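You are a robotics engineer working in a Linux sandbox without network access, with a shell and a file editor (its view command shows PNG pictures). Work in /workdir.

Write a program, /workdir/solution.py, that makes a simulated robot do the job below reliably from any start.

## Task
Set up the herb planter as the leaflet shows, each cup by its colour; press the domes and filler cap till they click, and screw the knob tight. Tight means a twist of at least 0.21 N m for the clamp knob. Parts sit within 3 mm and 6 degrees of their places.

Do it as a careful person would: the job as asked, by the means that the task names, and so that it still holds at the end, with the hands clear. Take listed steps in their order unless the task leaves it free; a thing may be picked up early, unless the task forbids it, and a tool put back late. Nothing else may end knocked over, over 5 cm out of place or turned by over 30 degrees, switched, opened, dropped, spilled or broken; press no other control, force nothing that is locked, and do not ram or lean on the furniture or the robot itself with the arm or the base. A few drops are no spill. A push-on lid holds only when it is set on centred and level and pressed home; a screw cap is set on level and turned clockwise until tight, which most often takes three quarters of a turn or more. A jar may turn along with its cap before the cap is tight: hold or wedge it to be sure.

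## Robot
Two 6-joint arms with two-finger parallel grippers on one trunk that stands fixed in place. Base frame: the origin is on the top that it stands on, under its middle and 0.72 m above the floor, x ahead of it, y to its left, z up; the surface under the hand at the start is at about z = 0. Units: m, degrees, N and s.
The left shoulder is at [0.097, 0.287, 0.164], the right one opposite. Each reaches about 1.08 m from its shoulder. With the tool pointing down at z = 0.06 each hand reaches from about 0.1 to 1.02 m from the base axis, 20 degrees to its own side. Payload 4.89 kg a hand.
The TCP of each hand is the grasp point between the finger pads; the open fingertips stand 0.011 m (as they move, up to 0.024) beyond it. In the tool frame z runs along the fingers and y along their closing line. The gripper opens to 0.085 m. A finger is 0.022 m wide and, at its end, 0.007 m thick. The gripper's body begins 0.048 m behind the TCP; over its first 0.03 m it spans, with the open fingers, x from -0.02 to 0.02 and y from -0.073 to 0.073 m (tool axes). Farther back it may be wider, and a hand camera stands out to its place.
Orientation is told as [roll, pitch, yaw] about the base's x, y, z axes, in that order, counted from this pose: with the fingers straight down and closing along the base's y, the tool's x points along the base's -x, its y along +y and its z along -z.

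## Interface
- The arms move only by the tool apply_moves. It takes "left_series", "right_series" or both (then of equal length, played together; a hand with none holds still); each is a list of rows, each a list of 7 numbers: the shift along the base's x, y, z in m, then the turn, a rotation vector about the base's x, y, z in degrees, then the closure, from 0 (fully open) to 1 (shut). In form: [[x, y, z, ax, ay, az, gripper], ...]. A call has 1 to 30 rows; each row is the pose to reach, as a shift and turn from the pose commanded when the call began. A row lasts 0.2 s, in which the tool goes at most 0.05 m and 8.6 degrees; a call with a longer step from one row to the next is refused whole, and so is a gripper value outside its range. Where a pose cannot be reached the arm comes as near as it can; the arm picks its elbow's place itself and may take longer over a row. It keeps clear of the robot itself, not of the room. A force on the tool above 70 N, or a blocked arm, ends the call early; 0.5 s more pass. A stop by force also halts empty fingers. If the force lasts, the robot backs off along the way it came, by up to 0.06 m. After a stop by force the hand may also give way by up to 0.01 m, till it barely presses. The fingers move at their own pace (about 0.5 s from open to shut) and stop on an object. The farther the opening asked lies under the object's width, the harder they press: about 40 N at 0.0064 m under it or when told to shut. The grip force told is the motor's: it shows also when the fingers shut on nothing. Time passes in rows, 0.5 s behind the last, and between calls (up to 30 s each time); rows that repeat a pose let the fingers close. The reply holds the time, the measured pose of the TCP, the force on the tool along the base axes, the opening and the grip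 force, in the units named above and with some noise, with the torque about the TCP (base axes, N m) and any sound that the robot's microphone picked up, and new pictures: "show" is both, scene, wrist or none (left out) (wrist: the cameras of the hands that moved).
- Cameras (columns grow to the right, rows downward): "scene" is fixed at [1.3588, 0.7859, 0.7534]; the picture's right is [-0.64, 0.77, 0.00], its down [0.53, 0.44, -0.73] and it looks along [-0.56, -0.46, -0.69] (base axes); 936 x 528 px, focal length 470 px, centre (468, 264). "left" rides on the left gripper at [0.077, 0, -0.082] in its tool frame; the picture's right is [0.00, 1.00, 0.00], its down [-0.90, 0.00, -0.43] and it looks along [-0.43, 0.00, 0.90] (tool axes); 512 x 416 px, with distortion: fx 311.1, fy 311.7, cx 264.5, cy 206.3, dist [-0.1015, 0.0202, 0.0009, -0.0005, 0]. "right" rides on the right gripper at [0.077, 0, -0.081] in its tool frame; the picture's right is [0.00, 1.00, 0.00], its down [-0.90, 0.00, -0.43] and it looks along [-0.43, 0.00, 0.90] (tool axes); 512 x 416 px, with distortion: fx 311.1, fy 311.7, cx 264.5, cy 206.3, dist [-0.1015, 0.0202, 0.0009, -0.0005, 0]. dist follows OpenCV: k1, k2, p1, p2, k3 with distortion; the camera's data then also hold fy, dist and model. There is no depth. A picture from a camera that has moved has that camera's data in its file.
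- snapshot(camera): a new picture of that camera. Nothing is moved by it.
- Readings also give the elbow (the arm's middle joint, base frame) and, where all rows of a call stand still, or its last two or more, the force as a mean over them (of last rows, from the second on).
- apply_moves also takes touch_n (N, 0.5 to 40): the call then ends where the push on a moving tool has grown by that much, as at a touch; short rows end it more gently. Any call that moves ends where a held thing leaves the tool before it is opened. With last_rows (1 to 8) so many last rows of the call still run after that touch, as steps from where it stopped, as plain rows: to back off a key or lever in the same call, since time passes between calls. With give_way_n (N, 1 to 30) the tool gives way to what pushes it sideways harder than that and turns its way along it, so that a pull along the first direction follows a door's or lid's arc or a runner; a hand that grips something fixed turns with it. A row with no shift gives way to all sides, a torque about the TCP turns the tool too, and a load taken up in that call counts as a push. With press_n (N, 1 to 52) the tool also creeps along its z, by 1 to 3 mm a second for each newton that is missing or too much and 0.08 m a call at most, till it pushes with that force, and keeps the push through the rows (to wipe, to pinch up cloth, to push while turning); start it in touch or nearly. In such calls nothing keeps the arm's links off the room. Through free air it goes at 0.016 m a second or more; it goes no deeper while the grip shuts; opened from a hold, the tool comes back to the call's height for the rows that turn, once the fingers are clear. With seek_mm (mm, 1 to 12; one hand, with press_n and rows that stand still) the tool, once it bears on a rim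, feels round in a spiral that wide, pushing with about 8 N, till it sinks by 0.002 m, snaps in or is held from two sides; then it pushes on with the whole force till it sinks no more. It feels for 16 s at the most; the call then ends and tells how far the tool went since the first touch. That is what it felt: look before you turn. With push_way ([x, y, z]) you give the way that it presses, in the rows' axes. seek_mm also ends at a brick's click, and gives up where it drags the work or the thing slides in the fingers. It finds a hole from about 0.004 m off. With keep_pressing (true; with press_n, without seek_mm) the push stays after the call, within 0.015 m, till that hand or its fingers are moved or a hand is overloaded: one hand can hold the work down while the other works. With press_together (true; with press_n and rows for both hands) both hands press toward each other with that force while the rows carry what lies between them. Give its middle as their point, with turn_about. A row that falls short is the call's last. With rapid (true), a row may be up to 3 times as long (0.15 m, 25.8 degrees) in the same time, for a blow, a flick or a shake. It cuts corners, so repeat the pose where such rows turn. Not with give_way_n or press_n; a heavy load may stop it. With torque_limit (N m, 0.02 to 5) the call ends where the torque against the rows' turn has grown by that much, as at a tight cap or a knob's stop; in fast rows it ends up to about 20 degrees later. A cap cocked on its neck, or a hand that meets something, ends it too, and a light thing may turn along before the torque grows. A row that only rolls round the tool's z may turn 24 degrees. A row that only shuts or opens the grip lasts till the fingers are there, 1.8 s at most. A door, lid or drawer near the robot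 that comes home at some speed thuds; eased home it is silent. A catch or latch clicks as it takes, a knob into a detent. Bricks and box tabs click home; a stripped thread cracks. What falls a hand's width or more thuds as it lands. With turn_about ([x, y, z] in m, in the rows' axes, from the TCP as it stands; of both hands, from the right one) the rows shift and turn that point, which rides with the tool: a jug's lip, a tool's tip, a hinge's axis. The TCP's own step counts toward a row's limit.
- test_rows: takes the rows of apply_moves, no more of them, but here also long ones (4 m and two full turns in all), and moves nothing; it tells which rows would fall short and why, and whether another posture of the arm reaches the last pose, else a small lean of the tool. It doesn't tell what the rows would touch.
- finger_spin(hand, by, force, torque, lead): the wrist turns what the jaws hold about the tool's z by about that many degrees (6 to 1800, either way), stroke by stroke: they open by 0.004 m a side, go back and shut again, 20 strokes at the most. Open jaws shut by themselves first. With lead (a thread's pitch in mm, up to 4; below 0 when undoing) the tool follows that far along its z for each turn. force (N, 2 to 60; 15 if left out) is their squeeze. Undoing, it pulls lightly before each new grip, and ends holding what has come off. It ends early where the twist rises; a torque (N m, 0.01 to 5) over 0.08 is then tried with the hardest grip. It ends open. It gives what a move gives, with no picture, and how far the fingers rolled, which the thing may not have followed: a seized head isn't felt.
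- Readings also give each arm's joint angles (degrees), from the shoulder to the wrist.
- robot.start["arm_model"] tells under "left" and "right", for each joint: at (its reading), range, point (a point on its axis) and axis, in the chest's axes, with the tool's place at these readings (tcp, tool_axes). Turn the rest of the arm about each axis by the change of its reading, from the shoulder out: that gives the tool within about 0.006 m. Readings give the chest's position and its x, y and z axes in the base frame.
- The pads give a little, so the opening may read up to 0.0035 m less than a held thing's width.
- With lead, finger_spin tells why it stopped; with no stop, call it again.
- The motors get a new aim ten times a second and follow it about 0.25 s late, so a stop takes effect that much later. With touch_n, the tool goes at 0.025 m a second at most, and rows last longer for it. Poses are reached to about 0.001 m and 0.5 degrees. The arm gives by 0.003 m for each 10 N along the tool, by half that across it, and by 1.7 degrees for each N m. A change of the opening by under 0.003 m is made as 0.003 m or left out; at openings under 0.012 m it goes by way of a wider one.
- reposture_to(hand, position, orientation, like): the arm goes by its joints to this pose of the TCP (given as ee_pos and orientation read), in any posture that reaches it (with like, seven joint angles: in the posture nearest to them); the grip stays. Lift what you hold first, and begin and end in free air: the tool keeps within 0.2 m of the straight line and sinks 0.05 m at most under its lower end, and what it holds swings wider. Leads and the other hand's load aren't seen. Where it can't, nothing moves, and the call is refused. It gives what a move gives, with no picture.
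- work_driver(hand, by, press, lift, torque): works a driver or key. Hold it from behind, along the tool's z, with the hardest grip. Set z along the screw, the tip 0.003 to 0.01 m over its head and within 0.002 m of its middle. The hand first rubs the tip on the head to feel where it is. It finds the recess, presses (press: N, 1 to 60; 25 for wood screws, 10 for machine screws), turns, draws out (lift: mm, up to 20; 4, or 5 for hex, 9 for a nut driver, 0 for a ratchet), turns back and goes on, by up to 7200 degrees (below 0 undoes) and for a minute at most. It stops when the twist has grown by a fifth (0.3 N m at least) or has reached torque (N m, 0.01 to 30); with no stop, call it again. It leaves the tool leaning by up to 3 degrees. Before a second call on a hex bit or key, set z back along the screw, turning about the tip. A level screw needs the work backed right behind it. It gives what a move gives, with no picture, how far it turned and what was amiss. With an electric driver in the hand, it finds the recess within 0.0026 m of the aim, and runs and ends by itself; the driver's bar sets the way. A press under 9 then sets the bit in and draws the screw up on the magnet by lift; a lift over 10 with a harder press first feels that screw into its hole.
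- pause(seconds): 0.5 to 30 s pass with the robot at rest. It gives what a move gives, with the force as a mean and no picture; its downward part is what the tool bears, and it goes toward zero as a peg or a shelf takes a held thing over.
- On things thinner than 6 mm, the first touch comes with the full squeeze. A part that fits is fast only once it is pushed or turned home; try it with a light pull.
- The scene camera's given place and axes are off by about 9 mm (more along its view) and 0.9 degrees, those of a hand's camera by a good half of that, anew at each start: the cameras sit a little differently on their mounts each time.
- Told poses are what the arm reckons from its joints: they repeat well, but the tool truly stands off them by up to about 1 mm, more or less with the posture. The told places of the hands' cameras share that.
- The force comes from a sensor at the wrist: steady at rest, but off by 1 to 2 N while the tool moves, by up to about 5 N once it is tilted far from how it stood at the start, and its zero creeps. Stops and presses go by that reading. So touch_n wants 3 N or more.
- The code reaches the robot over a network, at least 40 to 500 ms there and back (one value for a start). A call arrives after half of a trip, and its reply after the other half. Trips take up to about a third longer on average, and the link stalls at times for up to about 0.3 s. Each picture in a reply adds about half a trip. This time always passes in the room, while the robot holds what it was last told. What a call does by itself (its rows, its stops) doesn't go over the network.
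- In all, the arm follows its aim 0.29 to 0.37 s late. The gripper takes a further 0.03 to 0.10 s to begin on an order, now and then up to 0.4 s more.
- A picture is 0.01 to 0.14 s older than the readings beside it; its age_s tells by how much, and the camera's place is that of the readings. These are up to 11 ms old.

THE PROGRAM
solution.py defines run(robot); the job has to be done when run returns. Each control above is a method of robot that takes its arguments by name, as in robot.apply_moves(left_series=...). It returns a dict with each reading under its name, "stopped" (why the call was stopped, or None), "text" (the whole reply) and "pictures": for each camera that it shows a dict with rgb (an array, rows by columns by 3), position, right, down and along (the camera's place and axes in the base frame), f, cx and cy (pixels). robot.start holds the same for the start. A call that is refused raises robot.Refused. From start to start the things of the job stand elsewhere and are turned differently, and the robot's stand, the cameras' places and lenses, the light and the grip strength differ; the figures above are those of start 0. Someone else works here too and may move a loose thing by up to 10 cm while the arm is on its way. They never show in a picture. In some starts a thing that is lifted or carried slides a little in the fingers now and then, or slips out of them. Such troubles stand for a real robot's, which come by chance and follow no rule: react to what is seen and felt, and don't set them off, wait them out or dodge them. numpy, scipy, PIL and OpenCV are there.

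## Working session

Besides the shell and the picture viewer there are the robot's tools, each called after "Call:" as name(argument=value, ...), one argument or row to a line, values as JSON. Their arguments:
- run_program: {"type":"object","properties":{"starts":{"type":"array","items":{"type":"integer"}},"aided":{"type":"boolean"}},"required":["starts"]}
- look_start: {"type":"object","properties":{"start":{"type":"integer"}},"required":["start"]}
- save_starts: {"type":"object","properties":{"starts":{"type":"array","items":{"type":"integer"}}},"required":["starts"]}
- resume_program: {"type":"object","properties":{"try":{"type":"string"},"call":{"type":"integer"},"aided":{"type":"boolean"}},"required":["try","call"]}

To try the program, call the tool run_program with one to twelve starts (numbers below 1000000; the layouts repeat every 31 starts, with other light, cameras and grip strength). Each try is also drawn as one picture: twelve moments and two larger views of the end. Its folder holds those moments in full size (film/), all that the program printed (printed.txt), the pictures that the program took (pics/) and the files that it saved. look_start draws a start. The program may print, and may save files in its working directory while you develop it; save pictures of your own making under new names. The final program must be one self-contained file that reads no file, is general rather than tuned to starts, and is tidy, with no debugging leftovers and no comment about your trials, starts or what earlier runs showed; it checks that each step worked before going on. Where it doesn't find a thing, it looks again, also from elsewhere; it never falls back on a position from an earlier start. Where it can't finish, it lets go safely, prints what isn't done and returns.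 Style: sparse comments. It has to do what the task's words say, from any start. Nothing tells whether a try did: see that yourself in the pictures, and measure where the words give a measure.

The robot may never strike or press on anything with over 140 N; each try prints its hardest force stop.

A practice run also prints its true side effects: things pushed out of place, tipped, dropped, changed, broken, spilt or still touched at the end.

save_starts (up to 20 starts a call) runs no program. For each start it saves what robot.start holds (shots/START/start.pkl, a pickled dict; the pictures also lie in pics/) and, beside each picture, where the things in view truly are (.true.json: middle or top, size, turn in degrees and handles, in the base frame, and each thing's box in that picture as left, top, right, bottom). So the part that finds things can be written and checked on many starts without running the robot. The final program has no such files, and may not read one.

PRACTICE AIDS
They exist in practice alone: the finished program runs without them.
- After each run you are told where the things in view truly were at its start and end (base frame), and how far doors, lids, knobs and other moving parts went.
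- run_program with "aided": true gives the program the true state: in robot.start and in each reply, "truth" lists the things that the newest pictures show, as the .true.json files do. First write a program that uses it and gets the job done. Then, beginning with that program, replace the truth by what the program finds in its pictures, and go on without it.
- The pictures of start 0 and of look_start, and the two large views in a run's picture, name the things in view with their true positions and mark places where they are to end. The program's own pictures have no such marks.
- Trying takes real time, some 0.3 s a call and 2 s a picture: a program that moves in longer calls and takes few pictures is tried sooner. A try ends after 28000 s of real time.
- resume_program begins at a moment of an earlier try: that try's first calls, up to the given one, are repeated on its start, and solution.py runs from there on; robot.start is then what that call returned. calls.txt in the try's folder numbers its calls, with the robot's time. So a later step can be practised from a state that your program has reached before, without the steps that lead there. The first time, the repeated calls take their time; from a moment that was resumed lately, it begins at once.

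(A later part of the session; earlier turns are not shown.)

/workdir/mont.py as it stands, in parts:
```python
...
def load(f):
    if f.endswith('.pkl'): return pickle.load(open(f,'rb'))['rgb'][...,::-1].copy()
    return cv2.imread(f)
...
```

Call:
run_program(
  starts=[26,22,13,0,28,5],
)

```text
start 26: the program ran to its end; ended at 785 s after 388 calls; force stops 0; side effects: none; picture: runs/013_start26/film.png
truly, at the start (base frame, m): planter tank middle [0.494, 0.333, 0.04], turned 40.0 degrees; water pump middle [0.67, 0.464, 0.037], turned -168.0 degrees; planter deck middle [0.204, 0.096, 0.023], turned -131.0 degrees; purple pod cup middle [0.817, 0.524, 0.036], turned 45.0 degrees; seed pellet middle [0.644, 0.143, 0.031], turned 96.0 degrees; yellow pod cup middle [0.72, 0.387, 0.036], turned 37.0 degrees; seed pellet middle [0.824, 0.423, 0.039], turned 45.0 degrees; orange pod cup middle [0.825, 0.696, 0.028], turned 138.0 degrees; seed pellet middle [0.871, 0.47, 0.039], turned 45.0 degrees; blue pod cup middle [0.77, 0.477, 0.036], turned 45.0 degrees; seed pellet middle [0.806, 0.253, 0.031], turned 12.0 degrees; level stick middle [0.738, 0.263, 0.007], turned 47.0 degrees; lamp post middle [0.415, 0.098, 0.108], turned 52.0 degrees; grow lamp middle [0.384, -0.015, 0.017], turned 52.0 degrees; clear dome middle [0.668, 0.206, 0.018], turned 34.0 degrees; clear dome middle [0.559, 0.525, 0.018], turned -103.0 degrees
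truly, at the end (base frame, m): planter tank middle [0.494, 0.333, 0.04], turned 40.0 degrees; planter deck middle [0.505, 0.32, 0.087], turned 40.0 degrees; purple pod cup middle [0.458, 0.24, 0.065], turned 10.0 degrees; seed pellet middle [0.418, 0.289, 0.072], turned 105.0 degrees; yellow pod cup middle [0.593, 0.353, 0.065], turned 48.0 degrees; seed pellet middle [0.552, 0.403, 0.072], turned 35.0 degrees; orange pod cup middle [0.551, 0.402, 0.065], turned 113.0 degrees; seed pellet middle [0.459, 0.24, 0.072], turned 33.0 degrees; blue pod cup middle [0.417, 0.289, 0.065], turned 40.0 degrees; seed pellet middle [0.593, 0.353, 0.072], turned 14.0 degrees; level stick middle [0.738, 0.263, 0.007], turned 47.0 degrees; lamp post middle [0.415, 0.098, 0.108], turned 52.0 degrees; grow lamp middle [0.384, -0.015, 0.017], turned 52.0 degrees; clear dome middle [0.667, 0.205, 0.018], turned 36.0 degrees; clear dome middle [0.417, 0.289, 0.104], turned -152.0 degrees; clear dome middle [0.551, 0.402, 0.104], turned -123.0 degrees
Not done: dome, stick, cap, post, lamp, knob

start 22: the program ran to its end; ended at 792 s after 407 calls; force stops 0; side effects: planter dome3 is still touched; picture: runs/013_start22/film.png
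truly, at the start (base frame, m): planter tank middle [0.541, 0.384, 0.04], turned 54.0 degrees; water pump middle [0.679, 0.184, 0.029], turned 8.0 degrees; planter deck middle [0.333, 0.135, 0.023], turned 35.0 degrees; purple pod cup middle [0.852, 0.559, 0.036], turned 45.0 degrees; seed pellet middle [0.665, 0.312, 0.031], turned 152.0 degrees; yellow pod cup middle [0.619, 0.625, 0.028], turned 76.0 degrees; seed pellet middle [0.859, 0.459, 0.039], turned 45.0 degrees; orange pod cup middle [0.655, 0.722, 0.028], turned 113.0 degrees; seed pellet middle [0.906, 0.505, 0.039], turned 45.0 degrees; blue pod cup middle [0.806, 0.512, 0.036], turned 45.0 degrees; seed pellet middle [0.9, 0.755, 0.031], turned -17.0 degrees; level stick middle [0.718, 0.358, 0.007], turned 117.0 degrees; lamp post middle [0.485, 0.1, 0.108], turned 48.0 degrees; grow lamp middle [0.447, -0.011, 0.017], turned 48.0 degrees; clear dome middle [0.984, 0.433, 0.026], turned 77.0 degrees; clear dome middle [0.764, 0.23, 0.018], turned 86.0 degrees
truly, at the end (base frame, m): planter tank middle [0.548, 0.382, 0.04], turned 54.0 degrees; planter deck middle [0.563, 0.373, 0.087], turned 54.0 degrees; purple pod cup middle [0.538, 0.283, 0.065], turned -21.0 degrees; yellow pod cup middle [0.641, 0.425, 0.065], turned 85.0 degrees; seed pellet middle [0.59, 0.462, 0.072], turned 54.0 degrees; orange pod cup middle [0.589, 0.463, 0.065], turned 77.0 degrees; seed pellet middle [0.641, 0.425, 0.072], turned 44.0 degrees; blue pod cup middle [0.485, 0.321, 0.065], turned 39.0 degrees; seed pellet middle [0.537, 0.283, 0.072], turned -57.0 degrees; level stick middle [0.718, 0.358, 0.007], turned 117.0 degrees; lamp post middle [0.485, 0.1, 0.108], turned 48.0 degrees; grow lamp middle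 [0.447, -0.011, 0.017], turned 48.0 degrees; clear dome middle [0.589, 0.463, 0.104], turned 93.0 degrees; clear dome middle [0.485, 0.321, 0.104], turned 111.0 degrees; clear dome middle [0.641, 0.425, 0.104], turned 165.0 degrees; clear dome middle [0.735, 0.301, 0.033], turned 141.0 degrees
Not done: dome, stick, cap, post, lamp, knob

start 13: the program ran to its end; ended at 1027 s after 513 calls; force stops 0; side effects: none; picture: runs/013_start13/film.png
truly, at the start (base frame, m): planter tank middle [0.566, 0.345, 0.04], turned 37.0 degrees; water pump middle [0.598, 0.126, 0.029], turned -36.0 degrees; planter deck middle [0.339, 0.039, 0.023], turned 55.0 degrees; purple pod cup middle [0.888, 0.524, 0.036], turned 45.0 degrees; seed pellet middle [0.689, 0.183, 0.031], turned -68.0 degrees; yellow pod cup middle [0.667, 0.678, 0.028], turned 23.0 degrees; seed pellet middle [0.895, 0.423, 0.039], turned 45.0 degrees; orange pod cup middle [0.929, 0.607, 0.036], turned 41.0 degrees; seed pellet middle [0.941, 0.47, 0.039], turned 45.0 degrees; blue pod cup middle [0.841, 0.477, 0.036], turned 45.0 degrees; seed pellet middle [1.105, 0.472, 0.031], turned 116.0 degrees; level stick middle [0.723, 0.314, 0.007], turned 134.0 degrees; lamp post middle [0.497, 0.076, 0.108], turned 54.0 degrees; grow lamp middle [0.471, -0.038, 0.017], turned 54.0 degrees; clear dome middle [0.997, 0.656, 0.018], turned 30.0 degrees; clear dome middle [0.779, 0.261, 0.018], turned 29.0 degrees
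truly, at the end (base frame, m): planter tank middle [0.566, 0.345, 0.04], turned 37.0 degrees; planter deck middle [0.577, 0.332, 0.087], turned 37.0 degrees; purple pod cup middle [0.527, 0.252, 0.065], turned -37.0 degrees; seed pellet middle [0.488, 0.303, 0.072], turned -49.0 degrees; yellow pod cup middle [0.667, 0.36, 0.065], turned -30.0 degrees; seed pellet middle [0.628, 0.411, 0.072], turned 51.0 degrees; orange pod cup middle [0.629, 0.41, 0.065], turned 1.0 degrees; seed pellet middle [0.666, 0.361, 0.072], turned 37.0 degrees; blue pod cup middle [0.488, 0.304, 0.065], turned 8.0 degrees; seed pellet middle [0.527, 0.251, 0.072], turned 125.0 degrees; level stick middle [0.577, 0.276, 0.061], turned -127.0 degrees; lamp post middle [0.497, 0.076, 0.108], turned 54.0 degrees; grow lamp middle [0.471, -0.038, 0.017], turned 54.0 degrees; clear dome middle [0.527, 0.252, 0.104], turned -21.0 degrees; clear dome middle [0.488, 0.304, 0.104], turned 8.0 degrees; clear dome middle [0.667, 0.36, 0.104], turned 46.0 degrees
Not done: cap, post, lamp, knob

start 0: the program ran to its end; ended at 682 s after 357 calls; force stops 0; side effects: none; picture: runs/013_start0/film.png
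truly, at the start (base frame, m): planter tank middle [0.583, 0.348, 0.04], turned 46.0 degrees; water pump middle [1.01, 0.69, 0.029], turned -10.0 degrees; planter deck middle [0.365, 0.098, 0.023], turned 52.0 degrees; purple pod cup middle [0.888, 0.524, 0.036], turned 45.0 degrees; seed pellet middle [0.893, 0.307, 0.039], turned 89.0 degrees; yellow pod cup middle [0.782, 0.444, 0.036], turned -34.0 degrees; seed pellet middle [0.895, 0.423, 0.039], turned 45.0 degrees; orange pod cup middle [1.055, 0.546, 0.018], turned -41.0 degrees; seed pellet middle [0.941, 0.47, 0.039], turned 45.0 degrees; blue pod cup middle [0.841, 0.477, 0.036], turned 45.0 degrees; seed pellet middle [0.884, 0.243, 0.031], turned -64.0 degrees; level stick middle [0.876, 0.707, 0.007], turned -39.0 degrees; lamp post middle [0.502, 0.103, 0.108], turned 52.0 degrees; grow lamp middle [0.471, -0.01, 0.017], turned 52.0 degrees; clear dome middle [0.801, 0.313, 0.018], turned 103.0 degrees; clear dome middle [1.128, 0.564, 0.018], turned -163.0 degrees
truly, at the end (base frame, m): planter tank middle [0.583, 0.348, 0.04], turned 46.0 degrees; planter deck middle [0.596, 0.336, 0.087], turned 46.0 degrees; purple pod cup middle [0.558, 0.251, 0.065], turned 76.0 degrees; seed pellet middle [0.636, 0.422, 0.072], turned 108.0 degrees; yellow pod cup middle [0.681, 0.377, 0.065], turned -34.0 degrees; seed pellet middle [0.513, 0.295, 0.072], turned 46.0 degrees; orange pod cup middle [0.636, 0.422, 0.065], turned 61.0 degrees; blue pod cup middle [0.512, 0.295, 0.065], turned 17.0 degrees; seed pellet middle [0.681, 0.376, 0.072], turned -50.0 degrees; level stick middle [0.876, 0.707, 0.007], turned -39.0 degrees; grow lamp middle [0.471, -0.01, 0.017], turned 52.0 degrees; clear dome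 middle [0.636, 0.422, 0.104], turned 119.0 degrees; clear dome middle [1.128, 0.564, 0.018], turned -163.0 degrees; clear dome middle [0.512, 0.295, 0.104], turned 160.0 degrees; clear dome middle [1.075, 0.429, 0.023], turned -76.0 degrees; filler cap middle [0.671, 0.521, 0.012], turned 27.0 degrees
Not done: dome, dome, stick, cap, post, lamp, knob

start 28: the program ran to its end; ended at 1110 s after 581 calls; force stops 0; side effects: none; picture: runs/013_start28/film.png
truly, at the start (base frame, m): planter tank middle [0.583, 0.365, 0.04], turned 53.0 degrees; water pump middle [0.758, 0.512, 0.037], turned 51.0 degrees; planter deck middle [0.328, 0.107, 0.023], turned -32.0 degrees; purple pod cup middle [0.888, 0.524, 0.036], turned 45.0 degrees; seed pellet middle [0.919, 0.38, 0.039], turned -133.0 degrees; yellow pod cup middle [0.794, 0.43, 0.036], turned 45.0 degrees; seed pellet middle [0.895, 0.423, 0.039], turned 45.0 degrees; orange pod cup middle [0.786, 0.737, 0.028], turned -59.0 degrees; seed pellet middle [0.941, 0.47, 0.039], turned 45.0 degrees; blue pod cup middle [0.841, 0.477, 0.036], turned 45.0 degrees; seed pellet middle [0.944, 0.75, 0.031], turned -66.0 degrees; level stick middle [0.871, 0.252, 0.007], turned -112.0 degrees; lamp post middle [0.534, 0.06, 0.108], turned 45.0 degrees; grow lamp middle [0.489, -0.048, 0.017], turned 45.0 degrees; clear dome middle [1.008, 0.358, 0.023], turned 23.0 degrees; clear dome middle [1.031, 0.455, 0.026], turned -111.0 degrees
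truly, at the end (base frame, m): planter tank middle [0.583, 0.365, 0.04], turned 53.0 degrees; planter deck middle [0.597, 0.354, 0.087], turned 53.0 degrees; purple pod cup middle [0.57, 0.264, 0.065], turned 5.0 degrees; seed pellet middle [0.625, 0.444, 0.072], turned -122.0 degrees; yellow pod cup middle [0.676, 0.405, 0.065], turned 8.0 degrees; seed pellet middle [0.518, 0.304, 0.072], turned 48.0 degrees; orange pod cup middle [0.625, 0.443, 0.065], turned -132.0 degrees; seed pellet middle [0.675, 0.405, 0.072], turned 52.0 degrees; blue pod cup middle [0.518, 0.303, 0.065], turned 22.0 degrees; seed pellet middle [0.571, 0.264, 0.072], turned -113.0 degrees; level stick middle [0.71, 0.605, 0.007], turned 29.0 degrees; lamp post middle [0.534, 0.06, 0.108], turned 45.0 degrees; grow lamp middle [0.489, -0.048, 0.017], turned 45.0 degrees; clear dome middle [0.676, 0.405, 0.104], turned 11.0 degrees; clear dome middle [0.57, 0.264, 0.104], turned 63.0 degrees; clear dome middle [0.518, 0.303, 0.104], turned -107.0 degrees
Not done: stick, cap, post, lamp, knob

start 5: the program ran to its end; ended at 982 s after 564 calls; force stops 0; side effects: none; picture: runs/013_start5/film.png
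truly, at the start (base frame, m): planter tank middle [0.531, 0.311, 0.04], turned 44.0 degrees; water pump middle [0.95, 0.68, 0.029], turned 143.0 degrees; planter deck middle [0.267, 0.088, 0.023], turned -35.0 degrees; purple pod cup middle [0.852, 0.488, 0.036], turned 45.0 degrees; seed pellet middle [0.787, 0.368, 0.039], turned -15.0 degrees; yellow pod cup middle [0.695, 0.283, 0.028], turned -39.0 degrees; seed pellet middle [0.859, 0.388, 0.039], turned 45.0 degrees; orange pod cup middle [0.899, 0.535, 0.036], turned 45.0 degrees; seed pellet middle [0.906, 0.435, 0.039], turned 45.0 degrees; blue pod cup middle [0.805, 0.442, 0.036], turned 45.0 degrees; seed pellet middle [0.945, 0.297, 0.031], turned 0.0 degrees; level stick middle [0.974, 0.334, 0.012], turned 173.0 degrees; lamp post middle [0.471, 0.051, 0.108], turned 47.0 degrees; grow lamp middle [0.486, -0.075, 0.022], turned 42.0 degrees; clear dome middle [0.834, 0.258, 0.024], turned -60.0 degrees; clear dome middle [0.75, 0.235, 0.018], turned 153.0 degrees
truly, at the end (base frame, m): planter tank middle [0.534, 0.31, 0.04], turned 44.0 degrees; planter deck middle [0.546, 0.297, 0.087], turned 44.0 degrees; purple pod cup middle [0.505, 0.213, 0.065], turned -5.0 degrees; seed pellet middle [0.461, 0.26, 0.072], turned -29.0 degrees; yellow pod cup middle [0.631, 0.335, 0.065], turned -39.0 degrees; seed pellet middle [0.588, 0.382, 0.072], turned 66.0 degrees; orange pod cup middle [0.588, 0.381, 0.065], turned 44.0 degrees; seed pellet middle [0.632, 0.334, 0.072], turned 37.0 degrees; blue pod cup middle [0.461, 0.26, 0.065], turned -2.0 degrees; seed pellet middle [0.504, 0.213, 0.072], turned -17.0 degrees; level stick middle [0.551, 0.242, 0.061], turned -156.0 degrees; lamp post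 middle [0.471, 0.051, 0.108], turned 47.0 degrees; grow lamp middle [0.486, -0.075, 0.022], turned 42.0 degrees; clear dome middle [0.588, 0.381, 0.104], turned -16.0 degrees; clear dome middle [0.461, 0.26, 0.104], turned 154.0 degrees; clear dome middle [0.631, 0.335, 0.104], turned -47.0 degrees
Not done: cap, post, lamp, knob
```

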